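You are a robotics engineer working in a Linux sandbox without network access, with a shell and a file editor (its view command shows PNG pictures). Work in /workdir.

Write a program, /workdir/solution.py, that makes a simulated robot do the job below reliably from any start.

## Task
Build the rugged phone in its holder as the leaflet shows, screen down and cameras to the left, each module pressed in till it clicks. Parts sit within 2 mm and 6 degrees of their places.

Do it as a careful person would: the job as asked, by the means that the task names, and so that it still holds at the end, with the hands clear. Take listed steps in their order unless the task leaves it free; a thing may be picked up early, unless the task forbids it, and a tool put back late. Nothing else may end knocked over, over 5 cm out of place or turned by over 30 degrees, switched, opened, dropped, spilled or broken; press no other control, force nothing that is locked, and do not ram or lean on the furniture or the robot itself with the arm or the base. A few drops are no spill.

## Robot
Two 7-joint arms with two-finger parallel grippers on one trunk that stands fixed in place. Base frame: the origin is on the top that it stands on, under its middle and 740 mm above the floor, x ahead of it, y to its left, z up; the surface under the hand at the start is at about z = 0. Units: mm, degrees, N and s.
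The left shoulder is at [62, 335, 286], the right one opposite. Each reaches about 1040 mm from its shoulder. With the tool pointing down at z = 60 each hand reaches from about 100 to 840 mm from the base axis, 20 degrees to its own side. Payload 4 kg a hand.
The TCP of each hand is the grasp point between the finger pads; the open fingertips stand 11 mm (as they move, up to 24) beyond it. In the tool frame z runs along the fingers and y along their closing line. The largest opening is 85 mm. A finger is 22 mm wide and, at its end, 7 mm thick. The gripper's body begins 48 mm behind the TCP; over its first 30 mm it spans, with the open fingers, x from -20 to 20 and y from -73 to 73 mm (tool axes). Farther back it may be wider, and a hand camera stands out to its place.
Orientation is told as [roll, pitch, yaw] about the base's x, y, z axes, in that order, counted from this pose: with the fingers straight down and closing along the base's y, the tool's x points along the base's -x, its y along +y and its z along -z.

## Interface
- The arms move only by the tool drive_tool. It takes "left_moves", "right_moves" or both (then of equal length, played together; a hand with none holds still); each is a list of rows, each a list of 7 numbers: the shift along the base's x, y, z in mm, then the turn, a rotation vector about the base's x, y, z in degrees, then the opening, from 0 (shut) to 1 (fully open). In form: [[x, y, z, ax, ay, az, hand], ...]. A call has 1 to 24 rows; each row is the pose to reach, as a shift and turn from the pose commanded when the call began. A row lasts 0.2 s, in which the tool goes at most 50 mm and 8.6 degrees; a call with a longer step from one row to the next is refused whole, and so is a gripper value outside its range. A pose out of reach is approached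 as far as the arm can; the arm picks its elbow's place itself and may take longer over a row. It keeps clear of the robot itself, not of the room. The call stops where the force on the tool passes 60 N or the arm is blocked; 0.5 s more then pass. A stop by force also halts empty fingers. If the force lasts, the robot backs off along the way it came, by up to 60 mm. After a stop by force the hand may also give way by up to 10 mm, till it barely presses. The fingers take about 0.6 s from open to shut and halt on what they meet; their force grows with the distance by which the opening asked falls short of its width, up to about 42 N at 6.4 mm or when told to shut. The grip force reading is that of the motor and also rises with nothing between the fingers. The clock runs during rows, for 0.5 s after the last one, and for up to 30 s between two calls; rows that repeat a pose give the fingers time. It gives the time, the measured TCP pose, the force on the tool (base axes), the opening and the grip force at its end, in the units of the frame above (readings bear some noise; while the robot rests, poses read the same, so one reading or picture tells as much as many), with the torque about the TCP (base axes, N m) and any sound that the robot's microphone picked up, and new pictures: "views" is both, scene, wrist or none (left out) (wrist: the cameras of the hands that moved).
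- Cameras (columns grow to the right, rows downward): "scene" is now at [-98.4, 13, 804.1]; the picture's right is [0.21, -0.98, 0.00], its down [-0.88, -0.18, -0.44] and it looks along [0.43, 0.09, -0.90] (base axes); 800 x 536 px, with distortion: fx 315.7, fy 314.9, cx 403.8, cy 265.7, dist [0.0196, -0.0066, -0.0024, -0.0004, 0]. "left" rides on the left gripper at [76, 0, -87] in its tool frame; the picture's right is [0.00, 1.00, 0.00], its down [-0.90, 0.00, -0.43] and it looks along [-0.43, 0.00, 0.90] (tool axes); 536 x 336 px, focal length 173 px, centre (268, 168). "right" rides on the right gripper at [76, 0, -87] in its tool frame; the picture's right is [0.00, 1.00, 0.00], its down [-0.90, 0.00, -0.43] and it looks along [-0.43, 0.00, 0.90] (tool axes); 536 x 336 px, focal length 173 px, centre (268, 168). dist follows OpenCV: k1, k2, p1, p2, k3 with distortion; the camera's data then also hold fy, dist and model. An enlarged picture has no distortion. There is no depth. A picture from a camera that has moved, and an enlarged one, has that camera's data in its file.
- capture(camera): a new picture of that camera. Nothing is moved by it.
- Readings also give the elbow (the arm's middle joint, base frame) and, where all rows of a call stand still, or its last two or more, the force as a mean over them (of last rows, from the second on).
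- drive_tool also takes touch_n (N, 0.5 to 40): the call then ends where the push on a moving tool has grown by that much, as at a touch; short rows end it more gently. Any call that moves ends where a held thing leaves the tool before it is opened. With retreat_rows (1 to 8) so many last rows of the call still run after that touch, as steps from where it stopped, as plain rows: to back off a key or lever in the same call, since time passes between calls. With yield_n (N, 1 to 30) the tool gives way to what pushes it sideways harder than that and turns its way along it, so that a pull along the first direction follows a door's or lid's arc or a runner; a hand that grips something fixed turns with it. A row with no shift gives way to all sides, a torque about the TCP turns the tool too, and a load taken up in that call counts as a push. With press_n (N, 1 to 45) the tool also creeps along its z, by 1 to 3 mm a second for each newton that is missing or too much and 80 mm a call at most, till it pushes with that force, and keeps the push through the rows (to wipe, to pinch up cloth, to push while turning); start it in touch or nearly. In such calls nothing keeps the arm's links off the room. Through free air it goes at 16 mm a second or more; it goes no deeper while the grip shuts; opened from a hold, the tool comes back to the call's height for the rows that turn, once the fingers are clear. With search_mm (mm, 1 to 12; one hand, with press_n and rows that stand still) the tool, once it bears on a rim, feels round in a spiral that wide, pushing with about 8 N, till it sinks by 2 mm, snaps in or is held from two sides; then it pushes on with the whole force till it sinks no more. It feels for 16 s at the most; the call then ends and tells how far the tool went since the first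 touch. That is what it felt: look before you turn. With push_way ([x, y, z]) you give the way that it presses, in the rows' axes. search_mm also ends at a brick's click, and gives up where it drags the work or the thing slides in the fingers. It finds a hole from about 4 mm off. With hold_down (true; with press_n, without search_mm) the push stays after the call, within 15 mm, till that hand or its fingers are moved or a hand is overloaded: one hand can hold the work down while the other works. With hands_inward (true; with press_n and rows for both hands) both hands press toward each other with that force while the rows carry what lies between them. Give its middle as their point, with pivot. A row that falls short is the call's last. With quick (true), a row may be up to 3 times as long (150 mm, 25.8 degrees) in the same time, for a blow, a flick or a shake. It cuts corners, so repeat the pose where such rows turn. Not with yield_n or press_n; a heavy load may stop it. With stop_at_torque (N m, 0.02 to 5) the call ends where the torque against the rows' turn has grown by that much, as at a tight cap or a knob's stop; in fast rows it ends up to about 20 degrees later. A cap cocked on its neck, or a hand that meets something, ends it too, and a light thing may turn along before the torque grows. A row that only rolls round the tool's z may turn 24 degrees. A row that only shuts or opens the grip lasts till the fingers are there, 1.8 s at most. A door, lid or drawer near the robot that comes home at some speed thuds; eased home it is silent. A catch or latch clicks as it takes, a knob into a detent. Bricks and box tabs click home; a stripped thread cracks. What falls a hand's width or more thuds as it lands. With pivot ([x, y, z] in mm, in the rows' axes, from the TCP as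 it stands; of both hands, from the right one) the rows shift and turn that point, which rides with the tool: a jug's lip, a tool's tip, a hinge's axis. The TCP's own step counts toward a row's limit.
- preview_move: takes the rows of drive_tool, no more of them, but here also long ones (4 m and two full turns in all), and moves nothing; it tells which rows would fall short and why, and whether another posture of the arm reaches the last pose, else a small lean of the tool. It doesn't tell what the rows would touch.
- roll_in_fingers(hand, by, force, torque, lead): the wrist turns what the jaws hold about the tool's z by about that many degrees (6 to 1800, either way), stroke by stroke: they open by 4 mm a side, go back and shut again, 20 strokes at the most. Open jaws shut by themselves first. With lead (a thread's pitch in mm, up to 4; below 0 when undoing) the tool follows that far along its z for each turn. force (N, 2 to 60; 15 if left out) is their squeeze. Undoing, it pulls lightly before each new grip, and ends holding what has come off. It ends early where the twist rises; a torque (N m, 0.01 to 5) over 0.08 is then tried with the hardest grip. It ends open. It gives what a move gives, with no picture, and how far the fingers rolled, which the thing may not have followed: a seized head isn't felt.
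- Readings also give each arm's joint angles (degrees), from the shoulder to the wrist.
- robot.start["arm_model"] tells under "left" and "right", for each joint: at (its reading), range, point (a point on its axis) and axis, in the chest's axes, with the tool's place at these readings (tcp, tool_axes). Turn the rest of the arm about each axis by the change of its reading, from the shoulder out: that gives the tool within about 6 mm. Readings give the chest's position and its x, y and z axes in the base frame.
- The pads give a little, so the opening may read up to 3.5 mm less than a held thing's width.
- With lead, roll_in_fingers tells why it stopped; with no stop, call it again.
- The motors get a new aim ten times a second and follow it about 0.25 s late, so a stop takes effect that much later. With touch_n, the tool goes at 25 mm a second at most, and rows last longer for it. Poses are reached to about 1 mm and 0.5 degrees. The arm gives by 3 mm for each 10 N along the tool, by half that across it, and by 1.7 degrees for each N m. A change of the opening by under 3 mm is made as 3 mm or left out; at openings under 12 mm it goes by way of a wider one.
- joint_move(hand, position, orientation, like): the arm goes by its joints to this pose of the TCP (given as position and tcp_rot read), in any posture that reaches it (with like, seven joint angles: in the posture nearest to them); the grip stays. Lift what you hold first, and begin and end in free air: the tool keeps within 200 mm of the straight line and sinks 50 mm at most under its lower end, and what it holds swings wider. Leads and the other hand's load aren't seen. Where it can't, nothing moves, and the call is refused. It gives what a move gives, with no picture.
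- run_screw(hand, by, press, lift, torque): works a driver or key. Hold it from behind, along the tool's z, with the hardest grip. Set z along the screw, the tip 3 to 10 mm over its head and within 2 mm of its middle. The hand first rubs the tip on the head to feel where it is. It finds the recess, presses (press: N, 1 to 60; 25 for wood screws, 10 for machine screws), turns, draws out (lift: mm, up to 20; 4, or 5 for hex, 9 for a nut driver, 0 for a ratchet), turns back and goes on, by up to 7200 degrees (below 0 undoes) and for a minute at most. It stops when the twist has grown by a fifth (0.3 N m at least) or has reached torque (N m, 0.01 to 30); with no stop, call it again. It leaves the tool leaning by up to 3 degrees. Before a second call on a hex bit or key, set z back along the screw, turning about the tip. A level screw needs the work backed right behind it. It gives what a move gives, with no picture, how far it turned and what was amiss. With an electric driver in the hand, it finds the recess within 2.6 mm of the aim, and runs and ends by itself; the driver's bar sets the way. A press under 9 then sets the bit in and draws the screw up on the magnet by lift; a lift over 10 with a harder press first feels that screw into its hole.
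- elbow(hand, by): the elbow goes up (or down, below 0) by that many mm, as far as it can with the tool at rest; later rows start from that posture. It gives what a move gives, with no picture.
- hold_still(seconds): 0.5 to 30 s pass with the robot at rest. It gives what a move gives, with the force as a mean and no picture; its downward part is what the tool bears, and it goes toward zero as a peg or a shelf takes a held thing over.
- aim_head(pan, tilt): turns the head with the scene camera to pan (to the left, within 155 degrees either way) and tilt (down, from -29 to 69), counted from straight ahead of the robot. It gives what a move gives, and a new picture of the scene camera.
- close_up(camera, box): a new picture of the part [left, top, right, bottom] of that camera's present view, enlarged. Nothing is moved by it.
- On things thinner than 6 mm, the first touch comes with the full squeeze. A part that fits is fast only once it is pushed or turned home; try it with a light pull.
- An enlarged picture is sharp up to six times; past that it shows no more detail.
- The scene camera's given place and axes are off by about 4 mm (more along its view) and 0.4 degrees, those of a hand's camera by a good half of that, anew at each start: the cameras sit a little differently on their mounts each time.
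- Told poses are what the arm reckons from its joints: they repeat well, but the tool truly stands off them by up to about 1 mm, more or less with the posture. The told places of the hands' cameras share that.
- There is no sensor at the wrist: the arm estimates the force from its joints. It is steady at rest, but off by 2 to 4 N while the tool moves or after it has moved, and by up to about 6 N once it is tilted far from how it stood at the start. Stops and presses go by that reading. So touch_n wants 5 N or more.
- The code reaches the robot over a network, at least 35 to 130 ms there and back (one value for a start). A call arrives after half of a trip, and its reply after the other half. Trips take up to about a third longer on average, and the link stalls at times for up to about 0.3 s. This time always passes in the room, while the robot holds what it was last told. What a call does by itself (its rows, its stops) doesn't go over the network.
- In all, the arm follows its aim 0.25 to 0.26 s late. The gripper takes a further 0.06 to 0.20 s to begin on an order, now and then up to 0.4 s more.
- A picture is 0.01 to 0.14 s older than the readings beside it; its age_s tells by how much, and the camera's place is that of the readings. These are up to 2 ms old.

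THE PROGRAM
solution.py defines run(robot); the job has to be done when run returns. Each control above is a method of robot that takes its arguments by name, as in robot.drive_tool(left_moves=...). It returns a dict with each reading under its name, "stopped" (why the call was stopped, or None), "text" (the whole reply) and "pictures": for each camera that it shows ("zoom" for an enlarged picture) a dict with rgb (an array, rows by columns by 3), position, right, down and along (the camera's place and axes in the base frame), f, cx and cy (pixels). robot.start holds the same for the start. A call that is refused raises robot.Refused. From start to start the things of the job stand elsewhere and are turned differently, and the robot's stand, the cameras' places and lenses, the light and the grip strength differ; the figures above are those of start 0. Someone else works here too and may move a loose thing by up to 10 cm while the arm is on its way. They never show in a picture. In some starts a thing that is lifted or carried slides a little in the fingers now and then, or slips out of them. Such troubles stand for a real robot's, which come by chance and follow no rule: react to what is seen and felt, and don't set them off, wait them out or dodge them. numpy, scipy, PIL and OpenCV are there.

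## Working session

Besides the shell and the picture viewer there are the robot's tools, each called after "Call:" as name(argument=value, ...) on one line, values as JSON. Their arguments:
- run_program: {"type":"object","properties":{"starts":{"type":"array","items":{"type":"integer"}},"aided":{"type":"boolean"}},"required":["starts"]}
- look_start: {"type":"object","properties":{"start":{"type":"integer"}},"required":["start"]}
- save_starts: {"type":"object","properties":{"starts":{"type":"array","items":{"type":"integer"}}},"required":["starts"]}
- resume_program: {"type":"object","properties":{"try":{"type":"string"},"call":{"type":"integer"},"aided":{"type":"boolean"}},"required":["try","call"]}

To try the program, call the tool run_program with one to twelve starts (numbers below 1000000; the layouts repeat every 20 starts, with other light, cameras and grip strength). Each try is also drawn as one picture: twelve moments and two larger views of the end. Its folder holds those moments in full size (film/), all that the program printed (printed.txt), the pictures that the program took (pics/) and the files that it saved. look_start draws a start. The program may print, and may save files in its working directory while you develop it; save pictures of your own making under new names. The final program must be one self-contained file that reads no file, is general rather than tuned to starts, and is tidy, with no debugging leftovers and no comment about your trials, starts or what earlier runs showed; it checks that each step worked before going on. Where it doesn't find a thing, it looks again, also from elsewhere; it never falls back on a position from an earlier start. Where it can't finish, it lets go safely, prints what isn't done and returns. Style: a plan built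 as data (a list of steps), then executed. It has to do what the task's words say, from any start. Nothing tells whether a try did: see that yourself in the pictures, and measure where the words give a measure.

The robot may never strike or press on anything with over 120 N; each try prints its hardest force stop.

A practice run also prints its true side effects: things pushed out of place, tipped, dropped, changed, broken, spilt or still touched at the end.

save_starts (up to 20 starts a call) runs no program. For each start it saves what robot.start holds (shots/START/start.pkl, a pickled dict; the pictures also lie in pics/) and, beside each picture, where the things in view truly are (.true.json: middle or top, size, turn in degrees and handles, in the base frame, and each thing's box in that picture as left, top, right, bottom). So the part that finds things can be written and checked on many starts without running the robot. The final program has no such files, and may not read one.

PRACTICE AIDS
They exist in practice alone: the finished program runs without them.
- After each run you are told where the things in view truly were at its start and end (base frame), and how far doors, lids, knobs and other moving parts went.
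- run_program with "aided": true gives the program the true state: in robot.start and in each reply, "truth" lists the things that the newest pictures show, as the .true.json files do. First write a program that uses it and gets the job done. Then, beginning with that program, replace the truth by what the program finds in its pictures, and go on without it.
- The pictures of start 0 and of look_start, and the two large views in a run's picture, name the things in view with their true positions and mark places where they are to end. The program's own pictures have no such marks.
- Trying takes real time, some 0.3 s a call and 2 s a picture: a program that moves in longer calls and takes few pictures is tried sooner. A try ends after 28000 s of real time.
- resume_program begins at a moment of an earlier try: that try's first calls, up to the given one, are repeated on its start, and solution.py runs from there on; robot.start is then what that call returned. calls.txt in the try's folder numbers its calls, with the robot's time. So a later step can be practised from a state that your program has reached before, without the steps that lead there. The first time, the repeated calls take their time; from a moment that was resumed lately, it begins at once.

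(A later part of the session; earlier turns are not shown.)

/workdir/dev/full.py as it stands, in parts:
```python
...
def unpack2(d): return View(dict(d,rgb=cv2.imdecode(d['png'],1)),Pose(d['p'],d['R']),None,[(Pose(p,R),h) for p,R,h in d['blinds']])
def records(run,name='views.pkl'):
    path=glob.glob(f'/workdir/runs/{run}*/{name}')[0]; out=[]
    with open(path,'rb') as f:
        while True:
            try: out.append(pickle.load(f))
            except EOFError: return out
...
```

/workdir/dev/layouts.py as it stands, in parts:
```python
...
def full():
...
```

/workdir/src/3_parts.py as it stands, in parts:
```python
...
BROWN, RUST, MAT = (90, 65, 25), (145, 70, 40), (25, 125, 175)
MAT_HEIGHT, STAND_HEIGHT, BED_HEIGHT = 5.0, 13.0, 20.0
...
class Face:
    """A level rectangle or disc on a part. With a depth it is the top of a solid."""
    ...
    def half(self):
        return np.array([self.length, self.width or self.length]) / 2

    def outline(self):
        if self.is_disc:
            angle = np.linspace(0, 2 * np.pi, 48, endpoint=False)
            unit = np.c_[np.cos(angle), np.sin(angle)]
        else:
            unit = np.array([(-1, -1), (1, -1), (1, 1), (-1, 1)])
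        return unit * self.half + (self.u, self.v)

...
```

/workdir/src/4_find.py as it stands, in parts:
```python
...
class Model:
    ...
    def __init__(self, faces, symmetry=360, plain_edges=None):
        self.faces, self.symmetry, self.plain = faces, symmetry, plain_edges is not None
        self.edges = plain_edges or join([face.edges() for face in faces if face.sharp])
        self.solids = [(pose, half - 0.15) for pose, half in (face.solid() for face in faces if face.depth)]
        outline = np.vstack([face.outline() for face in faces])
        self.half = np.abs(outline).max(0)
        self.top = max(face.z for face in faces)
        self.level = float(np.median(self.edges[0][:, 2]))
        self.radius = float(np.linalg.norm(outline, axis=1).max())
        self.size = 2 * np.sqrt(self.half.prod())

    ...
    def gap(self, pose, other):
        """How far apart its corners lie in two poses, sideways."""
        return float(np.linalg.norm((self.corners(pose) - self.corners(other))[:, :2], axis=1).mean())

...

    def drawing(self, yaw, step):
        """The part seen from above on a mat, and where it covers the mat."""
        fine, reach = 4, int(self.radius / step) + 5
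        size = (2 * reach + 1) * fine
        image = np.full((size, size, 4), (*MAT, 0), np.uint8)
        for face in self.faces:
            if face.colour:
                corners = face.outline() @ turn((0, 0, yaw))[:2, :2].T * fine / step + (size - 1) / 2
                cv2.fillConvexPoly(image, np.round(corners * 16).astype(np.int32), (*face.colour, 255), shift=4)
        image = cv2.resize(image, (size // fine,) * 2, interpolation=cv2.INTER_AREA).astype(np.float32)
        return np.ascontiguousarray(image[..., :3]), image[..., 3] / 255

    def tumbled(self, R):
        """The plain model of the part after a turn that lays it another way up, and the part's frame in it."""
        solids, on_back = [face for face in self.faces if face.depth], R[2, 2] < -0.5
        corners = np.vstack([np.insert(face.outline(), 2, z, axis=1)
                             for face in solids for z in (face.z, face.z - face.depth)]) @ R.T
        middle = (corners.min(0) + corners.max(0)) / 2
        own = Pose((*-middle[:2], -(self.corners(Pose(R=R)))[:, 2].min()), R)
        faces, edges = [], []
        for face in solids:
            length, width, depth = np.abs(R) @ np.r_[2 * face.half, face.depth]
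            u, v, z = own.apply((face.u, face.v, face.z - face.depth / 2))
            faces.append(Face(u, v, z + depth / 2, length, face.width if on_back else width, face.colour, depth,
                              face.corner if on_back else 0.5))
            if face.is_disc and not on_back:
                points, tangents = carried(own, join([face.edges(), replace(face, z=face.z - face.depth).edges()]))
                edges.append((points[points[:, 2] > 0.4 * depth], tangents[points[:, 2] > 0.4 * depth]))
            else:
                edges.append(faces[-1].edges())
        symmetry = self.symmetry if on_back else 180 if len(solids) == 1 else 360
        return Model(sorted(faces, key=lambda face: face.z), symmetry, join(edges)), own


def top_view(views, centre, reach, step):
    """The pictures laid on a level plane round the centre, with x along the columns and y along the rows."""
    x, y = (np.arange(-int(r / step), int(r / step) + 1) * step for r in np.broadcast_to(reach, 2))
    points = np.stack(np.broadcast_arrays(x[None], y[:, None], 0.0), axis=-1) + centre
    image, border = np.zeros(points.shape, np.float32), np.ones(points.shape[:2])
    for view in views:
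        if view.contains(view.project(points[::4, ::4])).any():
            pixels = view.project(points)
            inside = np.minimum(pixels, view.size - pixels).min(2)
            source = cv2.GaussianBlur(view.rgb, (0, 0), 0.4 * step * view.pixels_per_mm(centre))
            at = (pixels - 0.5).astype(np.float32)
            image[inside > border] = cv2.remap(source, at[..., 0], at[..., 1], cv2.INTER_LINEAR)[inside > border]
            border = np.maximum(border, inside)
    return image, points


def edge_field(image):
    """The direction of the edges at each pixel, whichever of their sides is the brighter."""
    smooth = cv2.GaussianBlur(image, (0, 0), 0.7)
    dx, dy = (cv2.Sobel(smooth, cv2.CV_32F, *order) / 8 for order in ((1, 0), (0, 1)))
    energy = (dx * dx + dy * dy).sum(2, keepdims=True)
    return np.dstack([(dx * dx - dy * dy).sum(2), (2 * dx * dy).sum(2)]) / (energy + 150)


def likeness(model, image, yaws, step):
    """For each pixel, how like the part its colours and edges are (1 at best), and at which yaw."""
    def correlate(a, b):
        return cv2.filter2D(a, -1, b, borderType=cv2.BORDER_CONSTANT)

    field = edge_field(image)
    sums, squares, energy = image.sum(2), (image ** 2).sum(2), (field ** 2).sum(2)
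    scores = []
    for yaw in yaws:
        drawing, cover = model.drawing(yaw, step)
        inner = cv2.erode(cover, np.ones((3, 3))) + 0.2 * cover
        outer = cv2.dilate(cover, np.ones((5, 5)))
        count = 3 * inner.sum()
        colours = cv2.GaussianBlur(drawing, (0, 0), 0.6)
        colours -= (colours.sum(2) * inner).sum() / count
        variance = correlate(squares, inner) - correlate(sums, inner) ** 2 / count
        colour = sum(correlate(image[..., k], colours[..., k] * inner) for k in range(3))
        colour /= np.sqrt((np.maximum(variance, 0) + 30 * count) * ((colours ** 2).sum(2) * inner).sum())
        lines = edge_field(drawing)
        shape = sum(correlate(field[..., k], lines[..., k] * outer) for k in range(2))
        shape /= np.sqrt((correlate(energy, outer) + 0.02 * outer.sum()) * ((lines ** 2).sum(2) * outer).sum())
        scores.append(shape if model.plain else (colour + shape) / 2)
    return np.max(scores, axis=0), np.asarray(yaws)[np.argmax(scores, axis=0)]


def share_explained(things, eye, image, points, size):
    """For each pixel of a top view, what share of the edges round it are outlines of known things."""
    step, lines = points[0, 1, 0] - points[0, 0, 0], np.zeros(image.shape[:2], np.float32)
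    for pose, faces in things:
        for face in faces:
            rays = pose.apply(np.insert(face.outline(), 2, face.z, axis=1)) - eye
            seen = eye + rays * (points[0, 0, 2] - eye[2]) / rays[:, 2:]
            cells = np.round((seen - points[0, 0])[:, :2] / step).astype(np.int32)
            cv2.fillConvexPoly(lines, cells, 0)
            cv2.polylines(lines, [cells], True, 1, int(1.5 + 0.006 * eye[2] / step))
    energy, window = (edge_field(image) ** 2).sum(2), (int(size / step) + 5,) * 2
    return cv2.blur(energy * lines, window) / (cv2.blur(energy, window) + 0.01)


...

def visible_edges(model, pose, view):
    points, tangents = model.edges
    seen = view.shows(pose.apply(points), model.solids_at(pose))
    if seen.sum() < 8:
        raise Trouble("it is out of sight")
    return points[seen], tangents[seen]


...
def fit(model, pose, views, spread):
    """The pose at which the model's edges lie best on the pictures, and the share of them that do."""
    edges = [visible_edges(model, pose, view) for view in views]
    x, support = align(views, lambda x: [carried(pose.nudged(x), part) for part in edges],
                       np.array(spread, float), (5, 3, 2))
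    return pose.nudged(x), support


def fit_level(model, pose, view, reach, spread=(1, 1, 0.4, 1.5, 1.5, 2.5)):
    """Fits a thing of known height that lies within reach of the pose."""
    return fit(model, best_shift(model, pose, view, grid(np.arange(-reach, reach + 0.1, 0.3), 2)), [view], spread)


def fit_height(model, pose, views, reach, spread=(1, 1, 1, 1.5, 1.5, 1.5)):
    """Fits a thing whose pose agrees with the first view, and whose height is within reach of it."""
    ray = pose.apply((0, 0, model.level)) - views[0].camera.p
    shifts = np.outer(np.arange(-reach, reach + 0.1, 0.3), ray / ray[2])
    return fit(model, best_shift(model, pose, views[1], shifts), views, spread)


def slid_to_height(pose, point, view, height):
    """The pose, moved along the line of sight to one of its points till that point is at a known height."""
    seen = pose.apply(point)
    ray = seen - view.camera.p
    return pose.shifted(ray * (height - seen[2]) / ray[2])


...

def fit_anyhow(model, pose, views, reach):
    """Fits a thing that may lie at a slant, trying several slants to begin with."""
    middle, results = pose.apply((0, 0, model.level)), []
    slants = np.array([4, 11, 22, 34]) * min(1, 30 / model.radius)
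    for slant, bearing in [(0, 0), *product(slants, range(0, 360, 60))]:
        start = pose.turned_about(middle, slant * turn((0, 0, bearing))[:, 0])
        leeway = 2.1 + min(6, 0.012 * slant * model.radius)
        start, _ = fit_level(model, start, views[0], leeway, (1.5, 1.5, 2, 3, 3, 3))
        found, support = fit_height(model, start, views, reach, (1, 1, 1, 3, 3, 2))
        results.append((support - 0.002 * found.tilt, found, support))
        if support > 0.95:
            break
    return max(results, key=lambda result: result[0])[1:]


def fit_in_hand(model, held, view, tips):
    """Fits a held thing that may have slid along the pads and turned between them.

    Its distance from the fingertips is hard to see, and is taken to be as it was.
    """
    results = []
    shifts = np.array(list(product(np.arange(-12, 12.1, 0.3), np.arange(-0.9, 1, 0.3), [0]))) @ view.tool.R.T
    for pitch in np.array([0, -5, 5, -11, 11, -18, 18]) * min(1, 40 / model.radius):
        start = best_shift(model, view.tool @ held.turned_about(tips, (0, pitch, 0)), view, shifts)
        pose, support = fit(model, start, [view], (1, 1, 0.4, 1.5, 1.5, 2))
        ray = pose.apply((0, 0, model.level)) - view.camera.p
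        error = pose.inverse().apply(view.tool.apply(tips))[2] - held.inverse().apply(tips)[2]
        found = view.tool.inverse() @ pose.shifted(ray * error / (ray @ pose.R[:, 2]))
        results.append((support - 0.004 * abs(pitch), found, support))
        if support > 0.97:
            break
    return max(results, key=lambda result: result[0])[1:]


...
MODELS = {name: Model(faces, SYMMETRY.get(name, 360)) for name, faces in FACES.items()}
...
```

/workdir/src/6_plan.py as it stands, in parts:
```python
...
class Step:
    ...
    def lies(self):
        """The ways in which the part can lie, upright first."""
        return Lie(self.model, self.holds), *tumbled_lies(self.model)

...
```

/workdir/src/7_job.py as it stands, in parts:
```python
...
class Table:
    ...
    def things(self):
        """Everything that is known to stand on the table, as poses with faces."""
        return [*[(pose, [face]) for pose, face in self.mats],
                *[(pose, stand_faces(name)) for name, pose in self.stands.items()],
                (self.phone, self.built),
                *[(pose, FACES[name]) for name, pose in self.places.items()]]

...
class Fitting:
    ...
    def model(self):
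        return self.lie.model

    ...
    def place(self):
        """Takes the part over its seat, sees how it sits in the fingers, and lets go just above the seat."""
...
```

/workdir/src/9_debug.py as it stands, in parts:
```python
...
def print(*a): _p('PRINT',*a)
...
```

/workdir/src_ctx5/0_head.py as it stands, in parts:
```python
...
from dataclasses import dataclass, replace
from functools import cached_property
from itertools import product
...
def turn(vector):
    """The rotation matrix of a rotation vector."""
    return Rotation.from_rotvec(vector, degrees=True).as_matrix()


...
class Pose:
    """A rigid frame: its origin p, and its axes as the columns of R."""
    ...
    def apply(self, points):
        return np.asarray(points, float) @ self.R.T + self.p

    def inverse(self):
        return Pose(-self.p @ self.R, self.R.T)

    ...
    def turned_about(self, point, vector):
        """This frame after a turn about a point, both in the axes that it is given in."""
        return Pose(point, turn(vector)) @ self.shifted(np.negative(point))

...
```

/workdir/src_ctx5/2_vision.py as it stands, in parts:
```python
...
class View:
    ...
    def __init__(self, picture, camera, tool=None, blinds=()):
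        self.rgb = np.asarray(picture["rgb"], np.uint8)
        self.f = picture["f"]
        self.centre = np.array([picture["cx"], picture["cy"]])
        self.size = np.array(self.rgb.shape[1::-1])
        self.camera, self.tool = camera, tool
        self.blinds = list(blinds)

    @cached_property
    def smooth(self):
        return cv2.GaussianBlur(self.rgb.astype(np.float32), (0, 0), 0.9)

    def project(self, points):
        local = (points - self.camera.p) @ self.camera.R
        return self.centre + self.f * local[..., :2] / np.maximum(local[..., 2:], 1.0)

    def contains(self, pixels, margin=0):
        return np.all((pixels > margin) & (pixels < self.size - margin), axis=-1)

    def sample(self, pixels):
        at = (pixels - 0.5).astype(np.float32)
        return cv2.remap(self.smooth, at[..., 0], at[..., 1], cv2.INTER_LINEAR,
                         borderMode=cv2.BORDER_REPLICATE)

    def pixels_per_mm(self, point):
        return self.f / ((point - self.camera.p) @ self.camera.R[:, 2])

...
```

Call:
run_program(starts=[27,30])

```text
start 27: the program ran to its end; ended at 1333 s after 883 calls; force stops 0; side effects: none; picture: runs/028_start27/film.png
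truly, at the start (base frame, mm): screen frame middle [212.0, 200.0, 16.0], turned -64.0 degrees; earpiece middle [304.0, 519.0, 16.0], turned -126.0 degrees; antenna block middle [332.0, 444.0, 16.0], turned -126.0 degrees; main board middle [232.0, -20.0, 16.0], turned -77.0 degrees; charge board middle [358.0, 489.0, 16.0], turned -115.0 degrees; loudspeaker middle [173.0, 413.0, 16.0], turned -118.0 degrees; copper shield middle [307.0, 398.0, 15.0], turned -121.0 degrees; large camera middle [278.0, 474.0, 17.0], turned -120.0 degrees; medium camera middle [249.0, 549.0, 16.0], turned -127.0 degrees; small camera middle [282.0, 353.0, 16.0], turned -119.0 degrees; phone cell middle [150.0, -38.0, 17.0], turned -79.0 degrees; charging coil middle [162.0, -113.0, 14.0], turned -76.0 degrees; red power link middle [250.0, 423.0, 17.0], turned -120.0 degrees; orange bridge ribbon middle [246.0, -124.0, 17.0], turned -80.0 degrees; green back cover middle [484.0, 125.0, 7.0], turned -95.0 degrees; camera window middle [188.0, -171.0, 15.0], turned -74.0 degrees
truly, at the end (base frame, mm): screen frame middle [373.0, 180.0, 23.0], turned -90.0 degrees; earpiece middle [373.0, 248.0, 27.0], turned -90.0 degrees; antenna block middle [391.0, 248.0, 27.0], turned -91.0 degrees; charge board middle [386.0, 122.0, 27.0], turned -90.0 degrees; copper shield middle [390.0, 211.0, 28.0], turned -90.0 degrees; green back cover middle [373.0, 180.0, 31.0], turned -90.0 degrees; camera window middle [374.0, 231.0, 38.0], turned -90.0 degrees; fingerprint reader middle [373.0, 204.0, 38.0], turned -125.0 degrees; orange finger grip middle [373.0, 152.0, 38.0], turned -90.0 degrees

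start 30: the program ran to its end; ended at 485 s after 316 calls; force stops 0; side effects: none; picture: runs/028_start30/film.png
truly, at the start (base frame, mm): screen frame middle [252.0, -71.0, 16.0], turned -70.0 degrees; earpiece middle [277.0, 326.0, 16.0], turned -74.0 degrees; antenna block middle [354.0, 303.0, 16.0], turned -74.0 degrees; main board middle [365.0, -260.0, 16.0], turned -84.0 degrees; charge board middle [334.0, 350.0, 16.0], turned -63.0 degrees; loudspeaker middle [281.0, 158.0, 16.0], turned -65.0 degrees; copper shield middle [375.0, 255.0, 15.0], turned -69.0 degrees; card module middle [261.0, 206.0, 15.0], turned -61.0 degrees; large camera middle [297.0, 278.0, 17.0], turned -68.0 degrees; medium camera middle [220.0, 302.0, 16.0], turned -74.0 degrees; small camera middle [395.0, 207.0, 16.0], turned -66.0 degrees; phone cell middle [282.0, -268.0, 17.0], turned -86.0 degrees; charging coil middle [284.0, -344.0, 14.0], turned -83.0 degrees; red power link middle [320.0, 225.0, 17.0], turned -67.0 degrees; orange bridge ribbon middle [366.0, -365.0, 17.0], turned -87.0 degrees; green back cover middle [473.0, 0.0, 7.0], turned -86.0 degrees
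truly, at the end (base frame, mm): screen frame middle [373.0, -20.0, 23.0], turned -90.0 degrees; earpiece middle [373.0, 47.0, 27.0], turned -90.0 degrees; antenna block middle [391.0, 47.0, 27.0], turned -90.0 degrees; main board middle [372.0, -125.0, 15.0], turned -95.0 degrees; charge board middle [334.0, 350.0, 16.0], turned -63.0 degrees; loudspeaker middle [281.0, 158.0, 16.0], turned -65.0 degrees; copper shield middle [375.0, 255.0, 15.0], turned -69.0 degrees; card module middle [261.0, 206.0, 15.0], turned -61.0 degrees; large camera middle [297.0, 278.0, 17.0], turned -68.0 degrees; medium camera middle [220.0, 302.0, 16.0], turned -74.0 degrees; small camera middle [395.0, 207.0, 16.0], turned -66.0 degrees; phone cell middle [282.0, -268.0, 17.0], turned -86.0 degrees; charging coil middle [284.0, -344.0, 14.0], turned -83.0 degrees; red power link middle [320.0, 225.0, 17.0], turned -67.0 degrees; orange bridge ribbon middle [366.0, -365.0, 17.0], turned -87.0 degrees; green back cover middle [473.0, 0.0, 7.0], turned -86.0 degrees
```

```bash
cd /workdir; cat runs/028_start30/log.txt | cut -c1-330 | tail -50; echo; grep -E "PRINT|STOPPED|REFUSED|HEARD|survey|HITS|END" runs/028_start27/log.txt | cut -c1-600
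```

```text
134 antenna second l (355.1 302.4 14.09 y-73.8 t0.5) s=0.83 0 
146 antenna gripped l  [0.12 0.27 24.40 | t0.1] u 0 18 w8.0 g35 F[0 0 2]
153 antenna in hand l (392.0 46.5 35.05 y-90.0 t1.2) s=0.95 [0.17 1.41 0.02 | 1.0 -0.1 0.3] 
164 antenna down l  [0.28 0.03 -0.68 | 0.1 0.0 -0.1] 1.93 w8.0 g34 F[0 0 6]
164 antenna in hand l (390.9 46.5 26.34 y-90.1 t2.0) s=0.88 [0.01 -0.24 -0.03 | -2.0 -0.1 -0.0] 
168 antenna seated l (389.8 46.7 25.00 y-91.0 t0.9) s=0.90 [-0.04 -1.22 1.00 | -0.5 0.8 -0.9] 
antenna press [0.4 0.2] -0.9:8 0.1:14snap 0.2:20 
== earpiece call 100 real 177
188 earpiece phone r (372.4 -20.4 20.24 y-89.9 t0.1) s=0.97  
195 earpiece first r (276.1 326.0 13.00 y-75.1 t0.0) s=0.91  
197 earpiece second r (276.0 326.0 13.05 y-74.0 t0.2) s=0.83 0 
212 earpiece gripped r  [0.15 -0.46 25.60 | t0.2] u 0 18 w8.0 g34 F[0 0 0]
220 earpiece in hand r (371.9 46.9 38.34 y-89.8 t0.5) s=0.93 [0.18 -0.25 -0.00 | -0.2 0.1 0.0] 
230 earpiece down r  [0.05 0.05 -0.38 | 0.1 0.1 -0.1] 1.52 w8.0 g34 F[-1  1  1]
230 earpiece in hand r (372.5 46.9 25.91 y-90.1 t0.2) s=0.91 [-0.02 0.00 0.00 | 0.0 0.1 -0.3] 
233 earpiece seated r (372.6 47.2 25.00 y-89.8 t0.3) s=0.92 [-0.06 0.32 1.00 | -0.0 -0.3 0.2] 
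earpiece press [0.5 -1.0] -0.9:7 -0.7:13 -0.6:17 -0.5:22 0.4:27snap 0.5:33 
== motor call 146 real 239
247 motor phone r (372.3 -19.9 20.36 y-90.2 t0.2) s=0.95  
254 motor first r (239.7 253.9 13.00 y-90.0 t0.0) s=0.95  
255 motor second r (240.0 253.9 14.29 y-89.9 t2.6) s=0.66 0 
267 motor gripped r  [-0.06 -0.19 24.70 | t0.1] u 0 19 w8.8 g29 F[-1  1  0]
274 motor in hand r (354.7 47.5 38.14 y-90.3 t1.5) s=0.90 [-0.01 0.38 -0.01 | -1.5 0.1 -0.0] 
280 motor down r  [-0.29 0.08 -0.24 | -0.1 -0.2 0.1] 2.68 w8.8 g29 F[ 0  0 -1]
280 motor in hand r (354.3 47.4 26.86 y-90.4 t0.3) s=0.90 [0.01 0.03 0.00 | 0.3 -0.2 -0.0] 
283 motor seated r (354.3 47.5 25.00 y-90.2 t1.2) s=1.00 [0.18 -0.18 1.00 | -1.2 0.0 -0.0] 
motor press [0.4 -1.0] 0.0:6snap 0.3:12 
== board call 180 real 282
300 board phone r (372.5 -20.4 20.72 y-90.2 t0.1) s=0.92  
308 board first r (365.5 -260.3 13.00 y-84.2 t0.0) s=0.74  
310 board second r (365.2 -260.5 12.95 y-84.1 t0.4) s=0.83 0 
320 board gripped r  [8.82 0.14 19.10 | t0.1] v 0 62 w52.0 g18 F[0 0 1]
STOPPED 324.7 drive_tool ['fit', 'place', 'carry_over', 'follow', 'drive'] stopped in row 19 (right hand): the held thing left the tool; the comm [array([372., -96.,  56.])]
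PRINT main board: the right arm did not finish a move: stopped in row 19 (right hand): the held thing left the tool; the commanded pose is now the measured one
HITS 3 []
HITS 4 [(0, 373, -126, -93, 0.31)]
survey 387 phone [372.55 -20.49 20.00 | t180.0] 2 15 {'cover': (478, 2, -83), 'grip': (418, -360, 96), 'coil': (284, -344, 97), 'window': (303, -404, 98), 'ribbon': (366, -365, 94), 'speaker': (282, 158, 114), 'charge': (334, 351, -62), 'cell': (281, -268, -84), 'link': (320, 225, -67), 'card': (261, 206, 117), 'shield': (375, 2
HITS 7 [(0, 370, -121, -93, 0.6), (0, 23, 670, 178, 0.35)]
401 board first r (370.8 -127.3 0.00 y-93.4 t0.0) s=0.37  
402 board second r (371.2 -124.8 6.83 y-94.8 t28.7) s=0.39 0 
PRINT main board: what lies there is something else
HITS 8 []
HITS 9 []
survey 495 phone [372.55 -20.49 20.00 | t180.0] 2 15 {'cover': (478, 0, -83), 'grip': (418, -360, 96), 'window': (303, -404, 98), 'ribbon': (366, -365, 94), 'coil': (284, -344, 97), 'speaker': (282, 158, 114), 'charge': (334, 351, -66), 'cell': (281, -268, -87), 'card': (261, 206, 117), 'shield': (375, 255, 113), 'link': (320, 2
HITS 12 [(0, 368, -121, -93, 0.52)]
475 board first r (371.3 -128.0 0.00 y-93.4 t0.0) s=0.37  
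477 board second r (372.0 -123.4 10.82 y-94.6 t27.4) s=0.42 0 
PRINT main board: what lies there is something else
PRINT Stopped at the main board: it is not to be seen. Not fitted: main board, loudspeaker, charge board, card module, copper shield, small camera, medium camera, large camera, cell, bridge ribbon, power link, charging coil, back cover, finger grip, fingerprint reader, camera window
END real 540

survey 85 phone [373.19 181.50 20.00 | t180.0] 2 20 {'frame': (213, 200, -64), 'cover': (483, 125, -96), 'grip': (295, -113, 103), 'coil': (160, -113, 104), 'window': (186, -171, 105), 'ribbon': (244, -124, 100), 'cell': (148, -38, -78), 'charge': (357, 489, -118), 'board': (230, -20, -78), 'speaker': (173, 413, 61), 'card': (199, 458, 67), 'shield': (307, 398, 58), 'link': (249, 423, -119), 'motor': (224, 504, 0), 'reader': (227, 383, 7), 'large': (278, 474, 59), 'small': (281, 353, 61), 'medium': (249, 550, 54), 'earpiece': (303, 519, 52), 'antenna': (332, 443, 51)}
PRINT loudspeaker: what lies there is part of something else
HITS 3 [(0, 174, 412, 61, 0.62), (2, 109, 355, 21, 0.42), (3, 109, 355, 22, 0.42), (2, 109, 354, 21, 0.42)]
PRINT loudspeaker: what lies there is part of something else
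HITS 4 [(0, 174, 412, 61, 0.54), (3, 109, 320, 162, 0.52), (3, 111, 334, -4, 0.51), (2, 93, 372, 51, 0.51)]
PRINT power link: what lies there is part of something else
HITS 5 [(0, 249, 422, -119, 0.78), (1, 249, 422, -120, 0.7), (4, 248, 420, 150, 0.64), (2, 247, 419, 150, 0.63)]
REFUSED joint_move it found no way there; nothing moved
STOPPED 980.2 drive_tool ['bring', 'travel', 'go', 'follow', 'drive'] head pan, tilt: [28.2, 67.8] [array([383., 243., 210.])]
PRINT power link: the right arm did not finish a move: out of reach
END real 1277
```

```bash
cd /workdir; cat dev/show.py dev/full.py; grep -E "^[0-9]+ (speaker|link)|== (speaker|link|coil)" runs/028_start27/log.txt | cut -c1-200; cd dev; python show.py 028_start30 400 board:second:l,f,n
```

```text
from lib import *
run=sys.argv[1]; ims=[];names=[]
R=records(run); S=int(sys.argv[2])
for spec in sys.argv[3:]:
    part,tag,*opt=spec.split(':')
    for r in R:
        if part in(r['part'],'*') and r['tag'].startswith(tag):
            m=Model([Face(*f) for f in r['faces']],360,r.get('edges')); pose=Pose(r['p'],r['R'])
            for v in map(unpack2,r['views'][-1:] if 'l' in opt else r['views']):
                try: P=pose.apply(visible_edges(m,pose,v)[0])
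                except Trouble: P=pose.apply(m.edges[0])
                im=overlay(v,P if 'n' not in opt else P[:0],2)
                if 'f' not in opt: im=crop(v,im,m.corners(pose),2,22)
                k=S/max(im.shape[:2]); ims.append(cv2.resize(im,None,fx=k,fy=k,interpolation=cv2.INTER_AREA if k<1 else cv2.INTER_CUBIC)); names.append(f"{r['part']} {r['tag']} {r['support']:.2f}")
ims,names=ims[:int(__import__('os').environ.get('N',12))],names
mont(ims,min(len(ims),max(1,1500//S)),'../pics/a.png',names)
import glob,pickle,sys,time
for _f in sorted(glob.glob('/workdir/src/[0-7]_*.py')): exec(compile(open(_f).read(),_f,'exec'))
from vis import save,mont
np.set_printoptions(precision=2, suppress=True, linewidth=170)
def unpack2(d): return View(dict(d,rgb=cv2.imdecode(d['png'],1)),Pose(d['p'],d['R']),None,[(Pose(p,R),h) for p,R,h in d['blinds']])
def records(run,name='views.pkl'):
    path=glob.glob(f'/workdir/runs/{run}*/{name}')[0]; out=[]
    with open(path,'rb') as f:
        while True:
            try: out.append(pickle.load(f))
            except EOFError: return out
def load(run,part):
    state=pickle.load(open(glob.glob(f'/workdir/runs/{run}*/state_{part}.pkl')[0],'rb'))
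    class R: start=state['start']
    t=Table([Arm(R,h) for h in('left','right')])
    t.phone=Pose(*state['phone']); t.places={n:Pose(*x) for n,x in state['places'].items()}; t.stands={n:Pose(*x) for n,x in state['stands'].items()}
    t.mats=[(Pose(*p),Face(*f)) for p,f in state['mats']]
    k=[s.part for s in PLAN].index(part); t.built=moved(FACES['holder'],(0,0,-BED_HEIGHT))
    for s in PLAN[:k]: t.built+=moved(s.model.faces,s.seat)
    t.places.pop(part,None)
    return t,PLAN[k]
== speaker call 219 real 343
349 speaker phone r (373.7 179.6 21.36 y-90.1 t0.2) s=0.81  
356 speaker first r (174.1 412.7 13.00 y-118.8 t0.0) s=0.87  
358 speaker second r (173.5 409.0 11.83 y-123.0 t29.0) s=0.84 0 
396 speaker first r (175.1 411.8 5.00 y-118.8 t0.0) s=0.73  
397 speaker second r (175.3 412.3 10.18 y-118.1 t7.9) s=0.80 0 
432 speaker first r (175.4 412.1 5.00 y-118.8 t0.0) s=0.74  
433 speaker second r (173.7 413.1 14.05 y-117.7 t1.1) s=0.92 0 
447 speaker gripped r  [-0.26 1.14 27.00 | t23.8] u 24 31 w20.9 g21 F[0 2 0]
456 speaker in hand r (361.0 121.4 34.94 y-90.0 t3.5) s=0.78 [-0.30 0.27 0.12 | 3.5 0.3 0.3] 
464 speaker down r  [0.29 0.14 -0.09 | -0.1 -0.1 -0.0] 1.72 w20.9 g20 F[-1  2  0]
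464 speaker in hand r (360.7 121.5 25.84 y-90.1 t0.8) s=0.89 [-0.01 0.07 0.02 | 0.6 0.3 -0.0] 
466 speaker seated r (360.5 121.6 25.00 y-90.4 t1.8) s=0.79 [-0.45 -0.28 1.00 | 1.8 0.3 -0.3] 
== link call 607 real 891
937 link phone r (373.4 179.1 20.82 y-90.3 t0.5) s=0.66  
944 link first r (250.0 422.2 13.00 y-119.0 t0.0) s=0.91  
945 link second r (249.7 420.5 8.21 y-119.2 t5.7) s=0.61 0 
996 link phone l (372.9 179.5 20.39 y-90.5 t0.5) s=0.72  
1005 link first l (243.9 418.6 5.00 y-119.0 t0.0) s=0.90  
1006 link second l (250.1 423.4 13.42 y-119.6 t1.0) s=0.81 0 
1021 link gripped l  [-7.45 -0.02 27.40 | t4.4] v -4 20 w9.9 g21 F[ 0  1 -1]
1029 link in hand l (359.1 190.5 39.25 y-90.6 t1.0) s=1.00 [0.22 -0.04 0.11 | 0.2 -1.1 0.1] 
1036 link down l  [-0.04 0.10 -0.04 | -0.1 0.1 0.1] 2.03 w9.9 g21 F[ 1 -1 -1]
1036 link in hand l (359.3 190.2 27.98 y-90.6 t0.5) s=0.97 [-0.06 -0.04 0.03 | -0.5 -0.3 -0.1] 
1039 link seated l (358.8 190.1 27.00 y-90.5 t1.7) s=1.00 [0.00 -0.23 1.00 | -0.2 -1.7 0.1] 
== coil call 678 real 994
```

View /workdir/pics/a.png

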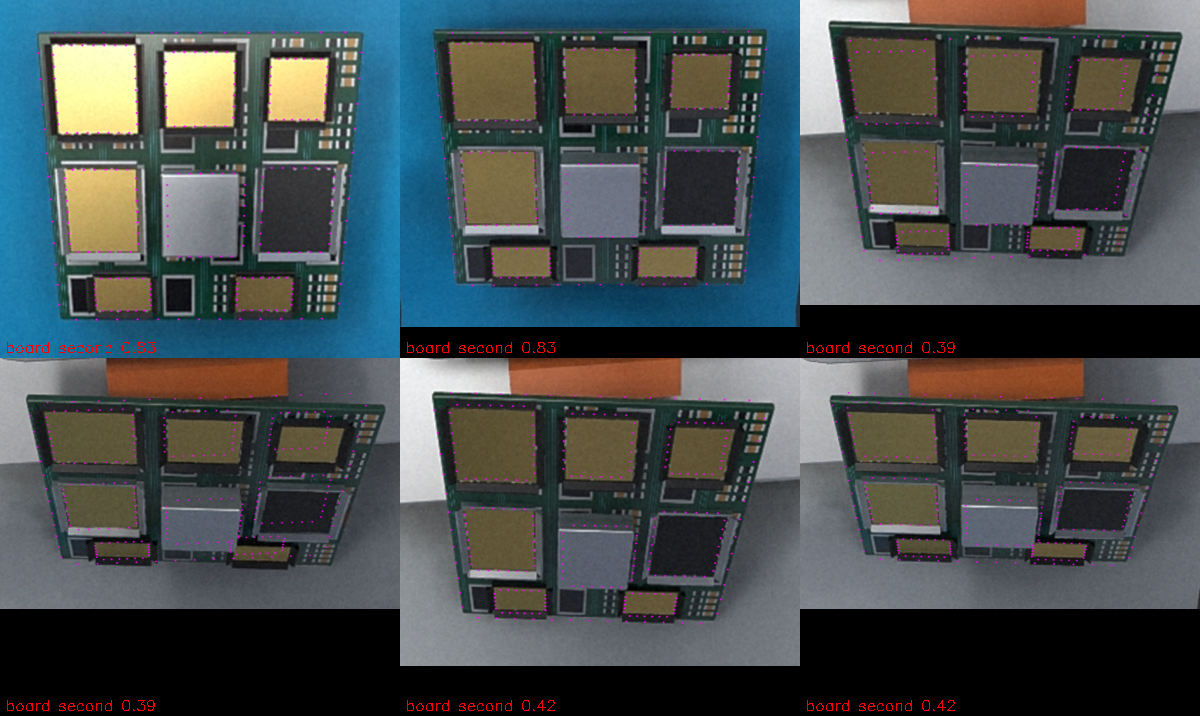

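```bash
cd /workdir/dev; cat lib.py | head -30; python show.py 028_start27 250 speaker:second link:second
```

```text
import glob,pickle,sys
for _f in sorted(glob.glob('/workdir/src/[0-4]_*.py')): exec(compile(open(_f).read(),_f,'exec'))
from vis import save,mont
np.set_printoptions(precision=2, suppress=True, linewidth=170)
def toldcam(p): return Pose(p['position'],np.c_[p['right'],p['down'],p['along']])
def toolof(p): return Pose(p['tcp'],p['R'])
def overlay(v,P,scale=1,col=(255,0,255)):
    im=cv2.resize(v.rgb,None,fx=scale,fy=scale,interpolation=cv2.INTER_CUBIC)
    for q in v.project(P)*scale:
        if abs(q).max()<5000: cv2.circle(im,(int((q[0]-.5)*16),int((q[1]-.5)*16)),14,col,-1,cv2.LINE_AA,4)
    return im
def mounts(S):
    M={}
    for h in('left','right'):
        F=S['fingers_'+h]; told=toolof(F[0]).inverse()@toldcam(F[0])
        V=[View(p,told) for p in F]
        M[h],sup=calibrate_mount(V,[p['w'] for p in F])
        d=told.inverse()@M[h]
        print(h,'told',told.p,'fit',M[h].p,turn_vector(d.R),sup)
    return M
def unpack(d): return View(d,Pose(d['p'],d['R']),None,[(Pose(p,R),h) for p,R,h in d['blinds']])
def unpack2(d): return View(dict(d,rgb=cv2.imdecode(d['png'],1)),Pose(d['p'],d['R']),None,[(Pose(p,R),h) for p,R,h in d['blinds']])
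def records(run,name='views.pkl'):
    path=glob.glob(f'/workdir/runs/{run}*/{name}')[0]; out=[]
    with open(path,'rb') as f:
        while True:
            try: out.append(pickle.load(f))
            except EOFError: return out
def crop(v,im,P,scale,m=14):
    q=v.project(P)*scale; lo=np.clip(q.min(0)-m*scale,0,None).astype(int); hi=(q.max(0)+m*scale).astype(int)
```

View /workdir/pics/a.png

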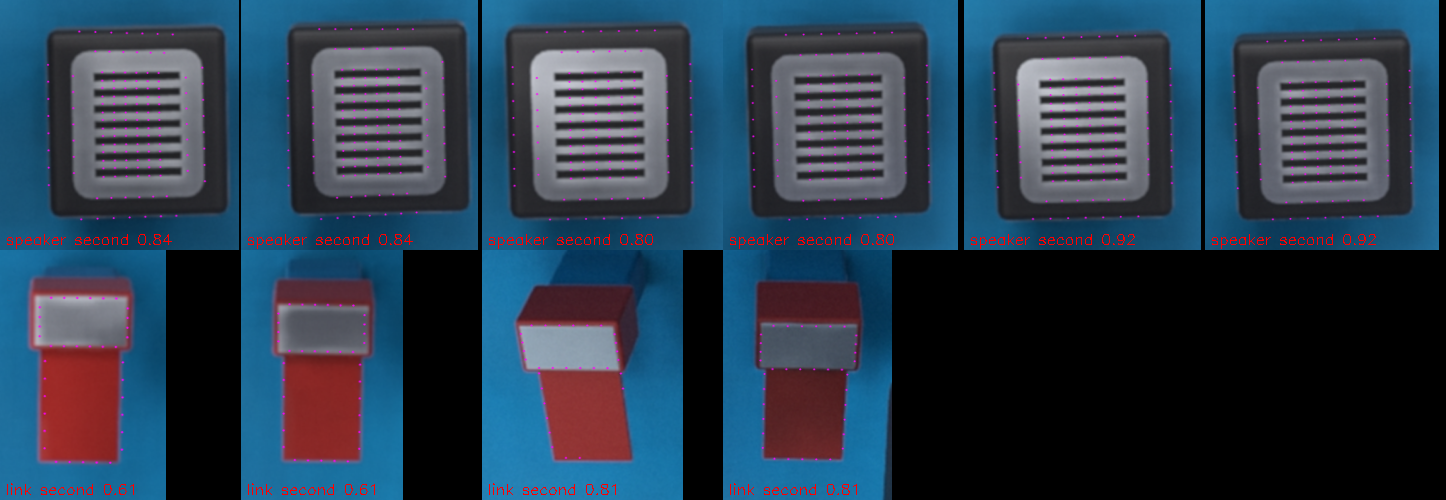

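```bash
cd /workdir/dev; cat > b3.py <<'E'
from full import *
import os
for d in sorted(glob.glob('/workdir/runs/02[238]_*')):
    run=os.path.basename(d); out=[]
    for r in records(run):
        if r['tag'] in('second','phone'):
            a,b=[(v['p']-r['p'])/np.linalg.norm(v['p']-r['p']) for v in r['views']]
            ang=np.degrees(np.arccos(a@b)); P=Pose(r['p'],r['R'])
            if ang<13: out.append(f"{r['part']}/{r['tag'][0]} {ang:.0f}deg d{np.linalg.norm(r['views'][0]['p']-r['p']):.0f} z{P.p[2]:.1f} t{P.tilt:.0f} s{r['support']:.2f}")
    print(run,out)
E
python b3.py
```

```text
022_start0 ['card/p 11deg d147 z20.6 t0 s0.75', 'card/s 12deg d147 z27.6 t0 s0.96']
022_start1 ['link/p 11deg d144 z19.9 t0 s0.80', 'link/s 12deg d147 z12.7 t0 s1.00']
022_start3 ['antenna/p 11deg d168 z21.0 t0 s0.97', 'charge/p 3deg d172 z20.0 t0 s0.86', 'charge/s 4deg d165 z11.6 t2 s0.93', 'small/s 10deg d153 z13.0 t1 s0.77']
022_start9 ['antenna/p 9deg d166 z20.2 t0 s0.99', 'antenna/s 11deg d151 z13.1 t0 s0.97', 'earpiece/p 5deg d180 z20.3 t0 s0.97', 'earpiece/s 8deg d156 z13.1 t1 s0.98']
023_start22 []
023_start24 []
023_start25 ['charge/p 3deg d172 z19.8 t0 s0.83', 'charge/s 3deg d163 z13.7 t3 s0.86', 'small/s 10deg d151 z12.3 t1 s0.87', 'cover/s 13deg d177 z0.3 t0 s0.94']
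023_start26 []
023_start27 []
023_start28 []
023_start30 ['reader/s 10deg d151 z33.2 t5 s0.32', 'reader/s 11deg d153 z32.0 t3 s0.33']
023_start31 ['charge/p 12deg d158 z20.5 t0 s0.88']
023_start32 ['antenna/p 9deg d166 z20.2 t0 s0.99', 'antenna/s 11deg d151 z12.6 t1 s0.93', 'shield/p 9deg d157 z20.4 t0 s0.83', 'shield/s 12deg d150 z13.5 t2 s0.93', 'small/p 3deg d168 z19.8 t0 s0.77', 'small/s 4deg d160 z12.9 t1 s0.98']
023_start33 []
023_start34 ['speaker/p 12deg d157 z20.4 t0 s0.82', 'shield/s 10deg d178 z-6.7 t30 s0.25', 'shield/s 11deg d167 z-3.9 t13 s0.15']
023_start37 []
028_start27 ['speaker/p 3deg d176 z21.4 t0 s0.81', 'speaker/s 3deg d171 z11.8 t29 s0.84', 'speaker/s 5deg d166 z10.2 t8 s0.80', 'speaker/s 5deg d162 z14.0 t1 s0.92', 'link/p 6deg d167 z20.8 t1 s0.66', 'link/s 7deg d171 z8.2 t6 s0.61', 'reader/p 11deg d163 z21.6 t1 s0.87']
028_start30 []
```

```bash
cd /workdir; rm -rf src_ctx6; cp -r src src_ctx6; python - <<'E'
import re
p='src/4_find.py'; s=open(p).read()

old=s[s.index('    def drawing(self, yaw, step):'):s.index('    def tumbled(self, R):')]
new='''    @cache
    def pattern(self, yaw, step):
        """The part seen from above on a mat: its colours and its edges, each with the weights of its pixels."""
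        fine, reach = 4, int(self.radius / step) + 5
        size = (2 * reach + 1) * fine
        image = np.full((size, size, 4), (*MAT, 0), np.uint8)
        for face in self.faces:
            if face.colour:
                corners = face.outline() @ turn((0, 0, yaw))[:2, :2].T * fine / step + (size - 1) / 2
                cv2.fillConvexPoly(image, np.round(corners * 16).astype(np.int32), (*face.colour, 255), shift=4)
        image = cv2.resize(image, (size // fine,) * 2, interpolation=cv2.INTER_AREA).astype(np.float32)
        drawing, cover = np.ascontiguousarray(image[..., :3]), image[..., 3] / 255
        inner, outer = cv2.erode(cover, np.ones((3, 3))) + 0.2 * cover, cv2.dilate(cover, np.ones((5, 5)))
        colours = cv2.GaussianBlur(drawing, (0, 0), 0.6)
        return colours - (colours.mean(2) * inner).sum() / inner.sum(), inner, edge_field(drawing), outer

'''
s=s.replace(old,new)

old=s[s.index('def top_view('):s.index('def edge_field(')]
new='''def top_view(views, plane, reach, step):
    """The pictures laid on the xy plane of a pose, x along the columns and y along the rows, and each pixel's place."""
    x, y = (np.arange(-int(r / step), int(r / step) + 1) * step for r in np.broadcast_to(reach, 2))
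    places = np.stack(np.broadcast_arrays(x[None], y[:, None], 0.0), axis=-1)
    points, image, border = plane.apply(places), np.zeros(places.shape, np.float32), np.ones(places.shape[:2])
    for view in views:
        if view.contains(view.project(points[::4, ::4])).any():
            pixels = view.project(points)
            inside = np.minimum(pixels, view.size - pixels).min(2)
            source = view.blurred(round(0.4 * step * view.pixels_per_mm(plane.p), 1))
            at = (pixels - 0.5).astype(np.float32)
            image[inside > border] = cv2.remap(source, at[..., 0], at[..., 1], cv2.INTER_LINEAR)[inside > border]
            border = np.maximum(border, inside)
    return image, places


'''
s=s.replace(old,new)

old=s[s.index('    for yaw in yaws:\n        drawing, cover'):s.index('        variance = correlate')]
new='''    for yaw in yaws:
        colours, inner, lines, outer = model.pattern(yaw, step)
        count = 3 * inner.sum()
'''
s=s.replace(old,new).replace("        lines = edge_field(drawing)\n","")

old=s[s.index('def share_explained('):s.index('def visible_edges(')]
new='''def share_explained(things, eye, plane, image, step, size):
    """For each pixel of a top view, what share of the edges round it are outlines of known things."""
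    lines, local = np.zeros(image.shape[:2], np.float32), plane.inverse()
    eye = local.apply(eye)
    for pose, faces in things:
        for face in faces:
            rays = (local @ pose).apply(face.corners) - eye
            seen = eye - rays * eye[2] / np.minimum(rays[:, 2:], -1)
            cells = np.round(seen[:, :2] / step).astype(np.int32) + np.int32(lines.shape[::-1]) // 2
            cv2.fillConvexPoly(lines, cells, 0)
            cv2.polylines(lines, [cells], True, 1, int(1.5 + 0.006 * abs(eye[2]) / step))
    energy, window = (edge_field(image) ** 2).sum(2), (int(size / step) + 5,) * 2
    return cv2.blur(energy * lines, window) / (cv2.blur(energy, window) + 0.01)


def search(model, views, around, reach, yaws, step, count=1, known=()):
    """The likeliest poses of a part in the plane of a pose and within reach of it, each with its score.

    What merely looks like the part on one of the known things scores less.
    """
    plane = around @ Pose((0, 0, model.level))
    image, places = top_view(views, plane, np.add(reach, model.radius + 4 * step), step)
    score, yaw = likeness(model, image, yaws, step)
    if known:
        score *= 1 - 0.7 * share_explained(known, views[0].camera.p, plane, image, step, model.size)
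    score[np.any(np.abs(places[..., :2]) > np.add(reach, step), axis=2)] = -1
    found = []
    for _ in range(count):
        best = np.unravel_index(score.argmax(), score.shape)
        found.append((float(score[best]), around @ Pose.level(*places[best], yaw[best])))
        score[np.linalg.norm(places - places[best], axis=2) < model.half.min()] = -1
    return found


def best_first(found):
    return sorted(found, key=lambda hit: -hit[0])


def search_aslant(model, views, pose, reach, yaws, step, slants):
    """Searches round a pose for a part that may lie higher or lower, and may lean on something."""
    level, middle, found = Pose.level(*pose.p, pose.yaw), (0, 0, model.level), []
    for height in (2, 13, 26):
        flat = slid_to_height(level, middle, views[0], height + model.level)
        for slant, bearing in [(0, 0), *product(slants, range(0, 360, 45))]:
            if height + 5 > model.half.min() * np.sin(np.radians(slant)):
                start = flat.turned_about(flat.apply(middle), slant * turn((0, 0, bearing + pose.yaw))[:, 0])
                score, hit = search(model, views, start, reach, yaws, step)[0]
                found.append((score - 0.002 * slant, hit))
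    return best_first(found)


def candidates(model, views, centre, reach, count, known=(), slants=()):
    """Searches an area at any yaw, first roughly and then finely."""
    rough, fine = max(0.8, model.size / 22), max(0.45, model.size / 50)
    turn_step = float(np.clip(np.degrees(2.5 * rough / model.radius), 6, 22.5))
    yaws = np.add.outer(np.arange(0, model.symmetry, 90), np.linspace(-0.7, 0.7, 5) * turn_step).ravel()
    found = []
    for _, pose in search(model, views, Pose(centre), reach, np.arange(0, model.symmetry, turn_step), rough, count, known):
        if slants:
            pose = search_aslant(model, views, pose, 4 * rough, yaws, rough, slants)[0][1]
        found += search(model, views, pose, 2 * rough, yaws, fine, 1, known)
    return found


def blue_mats(views, centre, reach):
    """The pose and the face of each large blue patch."""
    step = 3.0
    image, places = top_view(views, Pose((*centre, MAT_HEIGHT)), reach, step)
    blue = (image[..., 2] > 1.5 * image[..., 0] + 15).astype(np.uint8)
    _, labels, boxes, _ = cv2.connectedComponentsWithStats(cv2.morphologyEx(blue, cv2.MORPH_OPEN, np.ones((3, 3))))
    rectangles = [cv2.minAreaRect(np.float32(places[labels == label][:, :2] + centre))
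                  for label, box in enumerate(boxes) if label and box[-1] * step ** 2 > 9000]
    return [(Pose.level(*middle, 0, yaw), Face(0, 0, MAT_HEIGHT, *np.add(size, step))) for middle, size, yaw in rectangles]


'''
s=s.replace(old,new)

old=s[s.index('def fit_anyhow('):s.index('def fit_in_hand(')]
new='''def fit_anyhow(model, pose, views):
    """Fits a thing to two pictures, at whatever height and slant it lies. Returns its likeness, pose and support."""
    step, results = max(0.35, model.size / 60), []

    def starts():
        yield pose
        found = search_aslant(model, views[:1], pose, 2 + model.size / 8, (-8, -4, 0, 4, 8), 1.5 * step, (9, 18, 28, 40))
        yield from (start for _, start in found[:10])

    for start in starts():
        start, _ = fit_level(model, start, views[0], 2.1, (1.5, 1.5, 2, 3, 3, 3))
        found, support = fit_height(model, start, views, 20, (1, 1, 1, 3, 3, 2))
        found, support = fit(model, found, views, (1, 1, 1, 3, 3, 2))
        score = np.mean([search(model, [view], found, 0, (0,), step)[0][0] for view in views])
        results.append((score, found, support))
        if min(score, support) > 0.75 and found.tilt < 3:
            break
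    return max(results, key=lambda result: result[0] + result[2] - 0.002 * result[1].tilt)


'''
s=s.replace(old,new)
s=s.replace('''        corners = np.vstack([np.insert(face.outline(), 2, z, axis=1)
                             for face in solids for z in (face.z, face.z - face.depth)]) @ R.T''','''        corners = np.vstack([face.corners - (0, 0, depth) for face in solids for depth in (0, face.depth)]) @ R.T''')
s=s.replace("pose.apply(np.insert(face.outline(), 2, face.z, axis=1))","pose.apply(face.corners)")
s=s.replace("np.vstack([face.outline() for face in faces])","np.vstack([face.corners[:, :2] for face in faces])")
s=s.replace("corners = face.outline() @ turn((0, 0, yaw))[:2, :2].T * fine / step + (size - 1) / 2","corners = face.corners @ turn((0, 0, yaw))[:2].T * fine / step + (size - 1) / 2")
open(p,'w').write(s)

p='src/3_parts.py'; s=open(p).read()
s=s.replace('''    def outline(self):
''','''    @cached_property
    def corners(self):
''').replace("        return unit * self.half + (self.u, self.v)","        return np.insert(unit * self.half + (self.u, self.v), 2, self.z, axis=1)")
open(p,'w').write(s)

p='src/2_vision.py'; s=open(p).read()
s=s.replace('''        self.blinds = list(blinds)

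    @cached_property
    def smooth(self):
        return cv2.GaussianBlur(self.rgb.astype(np.float32), (0, 0), 0.9)
''','''        self.blinds, self.blurs = list(blinds), {}

    def blurred(self, width):
        if width not in self.blurs:
            self.blurs[width] = cv2.GaussianBlur(self.rgb.astype(np.float32), (0, 0), max(width, 0.1))
        return self.blurs[width]
''').replace("cv2.remap(self.smooth,","cv2.remap(self.blurred(0.9),")
open(p,'w').write(s)
p='src/0_head.py'; s=open(p).read()
s=s.replace("from functools import cached_property","from functools import cache, cached_property")
open(p,'w').write(s)
E
grep -n "outline()" src/*.py; python --version
cat > dev/f1.py <<'E'
from full import *
import os
from multiprocessing import Pool
def one(run):
    R=records(run); out=[]
    for k,r in enumerate(R):
        if r['tag']=='second' and R[k-1]['tag']=='first':
            m=MODELS[r['part']]; V=[unpack2(v) for v in r['views']]; g=Pose(R[k-1]['p'],R[k-1]['R']); old=Pose(r['p'],r['R'])
            t=time.time(); sc,P,s=fit_anyhow(m,g,V); t=time.time()-t
            out.append((run,r['part'],sc,s,r['support'],P.p[2],old.p[2],P.tilt,old.tilt,m.gap(P,old),t))
    return out
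if __name__=='__main__':
    cv2.setNumThreads(1)
    runs=[os.path.basename(d) for a in sys.argv[1:] for d in sorted(glob.glob(f'/workdir/runs/{a}*'))]
    with Pool(2) as p: rows=sum(p.map(one,runs),[])
    for r in rows:
        if r[2]<0.6 or r[3]<0.66 or r[7]>4 or r[9]>1: print(r[0],r[1],'sc %.2f sup %.2f (%.2f) z %.1f (%.1f) tilt %.1f (%.1f) gap %.1f %.1fs'%r[2:])
    for n in MODELS:
        a=np.array([r[2:] for r in rows if r[1]==n])
        if len(a): print(n,len(a),'score',np.percentile(a[:,0],[0,15,50]),'sup',np.percentile(a[:,1],[0,15,50]),'t %.1f'%a[:,-1].mean())
E
cd dev; time python f1.py 028
```

```text
Python 3.13.15
028_start27 speaker sc 0.86 sup 0.66 (0.84) z 13.9 (11.8) tilt 0.6 (29.0) gap 2.7 4.5s
028_start27 link sc 0.86 sup 0.58 (0.61) z 9.7 (8.2) tilt 4.7 (5.7) gap 0.8 3.4s
028_start27 cover sc 0.49 sup 0.90 (0.90) z 0.7 (0.7) tilt 0.1 (0.1) gap 0.0 4.1s
028_start30 motor sc 0.84 sup 0.65 (0.66) z 13.6 (14.3) tilt 3.1 (2.6) gap 0.3 2.1s
028_start30 board sc 0.70 sup 0.83 (0.39) z 12.5 (6.8) tilt 31.3 (28.7) gap 1.8 4.0s
028_start30 board sc 0.71 sup 0.83 (0.42) z 12.1 (10.8) tilt 31.1 (27.4) gap 0.8 4.0s
frame 2 score [0.77 0.77 0.77] sup [0.97 0.97 0.98] t 0.1
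antenna 2 score [0.76 0.77 0.78] sup [0.81 0.82 0.84] t 0.1
earpiece 2 score [0.93 0.93 0.93] sup [0.83 0.86 0.92] t 0.1
motor 2 score [0.84 0.86 0.9 ] sup [0.65 0.7  0.8 ] t 1.1
board 4 score [0.7  0.7  0.71] sup [0.7  0.75 0.82] t 3.0
speaker 3 score [0.86 0.86 0.86] sup [0.66 0.7  0.77] t 4.2
charge 1 score [0.75 0.75 0.75] sup [0.86 0.86 0.86] t 4.4
card 1 score [0.81 0.81 0.81] sup [0.98 0.98 0.98] t 0.1
shield 1 score [0.95 0.95 0.95] sup [0.91 0.91 0.91] t 0.1
small 1 score [0.84 0.84 0.84] sup [0.9 0.9 0.9] t 0.1
medium 1 score [0.86 0.86 0.86] sup [0.75 0.75 0.75] t 2.7
large 1 score [0.88 0.88 0.88] sup [0.78 0.78 0.78] t 0.1
cell 1 score [0.63 0.63 0.63] sup [0.82 0.82 0.82] t 3.6
ribbon 1 score [0.83 0.83 0.83] sup [0.97 0.97 0.97] t 0.1
link 2 score [0.75 0.77 0.81] sup [0.58 0.61 0.69] t 1.7
coil 1 score [0.87 0.87 0.87] sup [0.94 0.94 0.94] t 0.1
cover 1 score [0.49 0.49 0.49] sup [0.9 0.9 0.9] t 4.1
grip 1 score [0.93 0.93 0.93] sup [0.99 0.99 0.99] t 0.1
reader 1 score [0.94 0.94 0.94] sup [0.97 0.97 0.97] t 0.1
window 1 score [0.92 0.92 0.92] sup [1. 1. 1.] t 0.1
real	0m36.553s
user	0m46.761s
sys	0m0.265s
```

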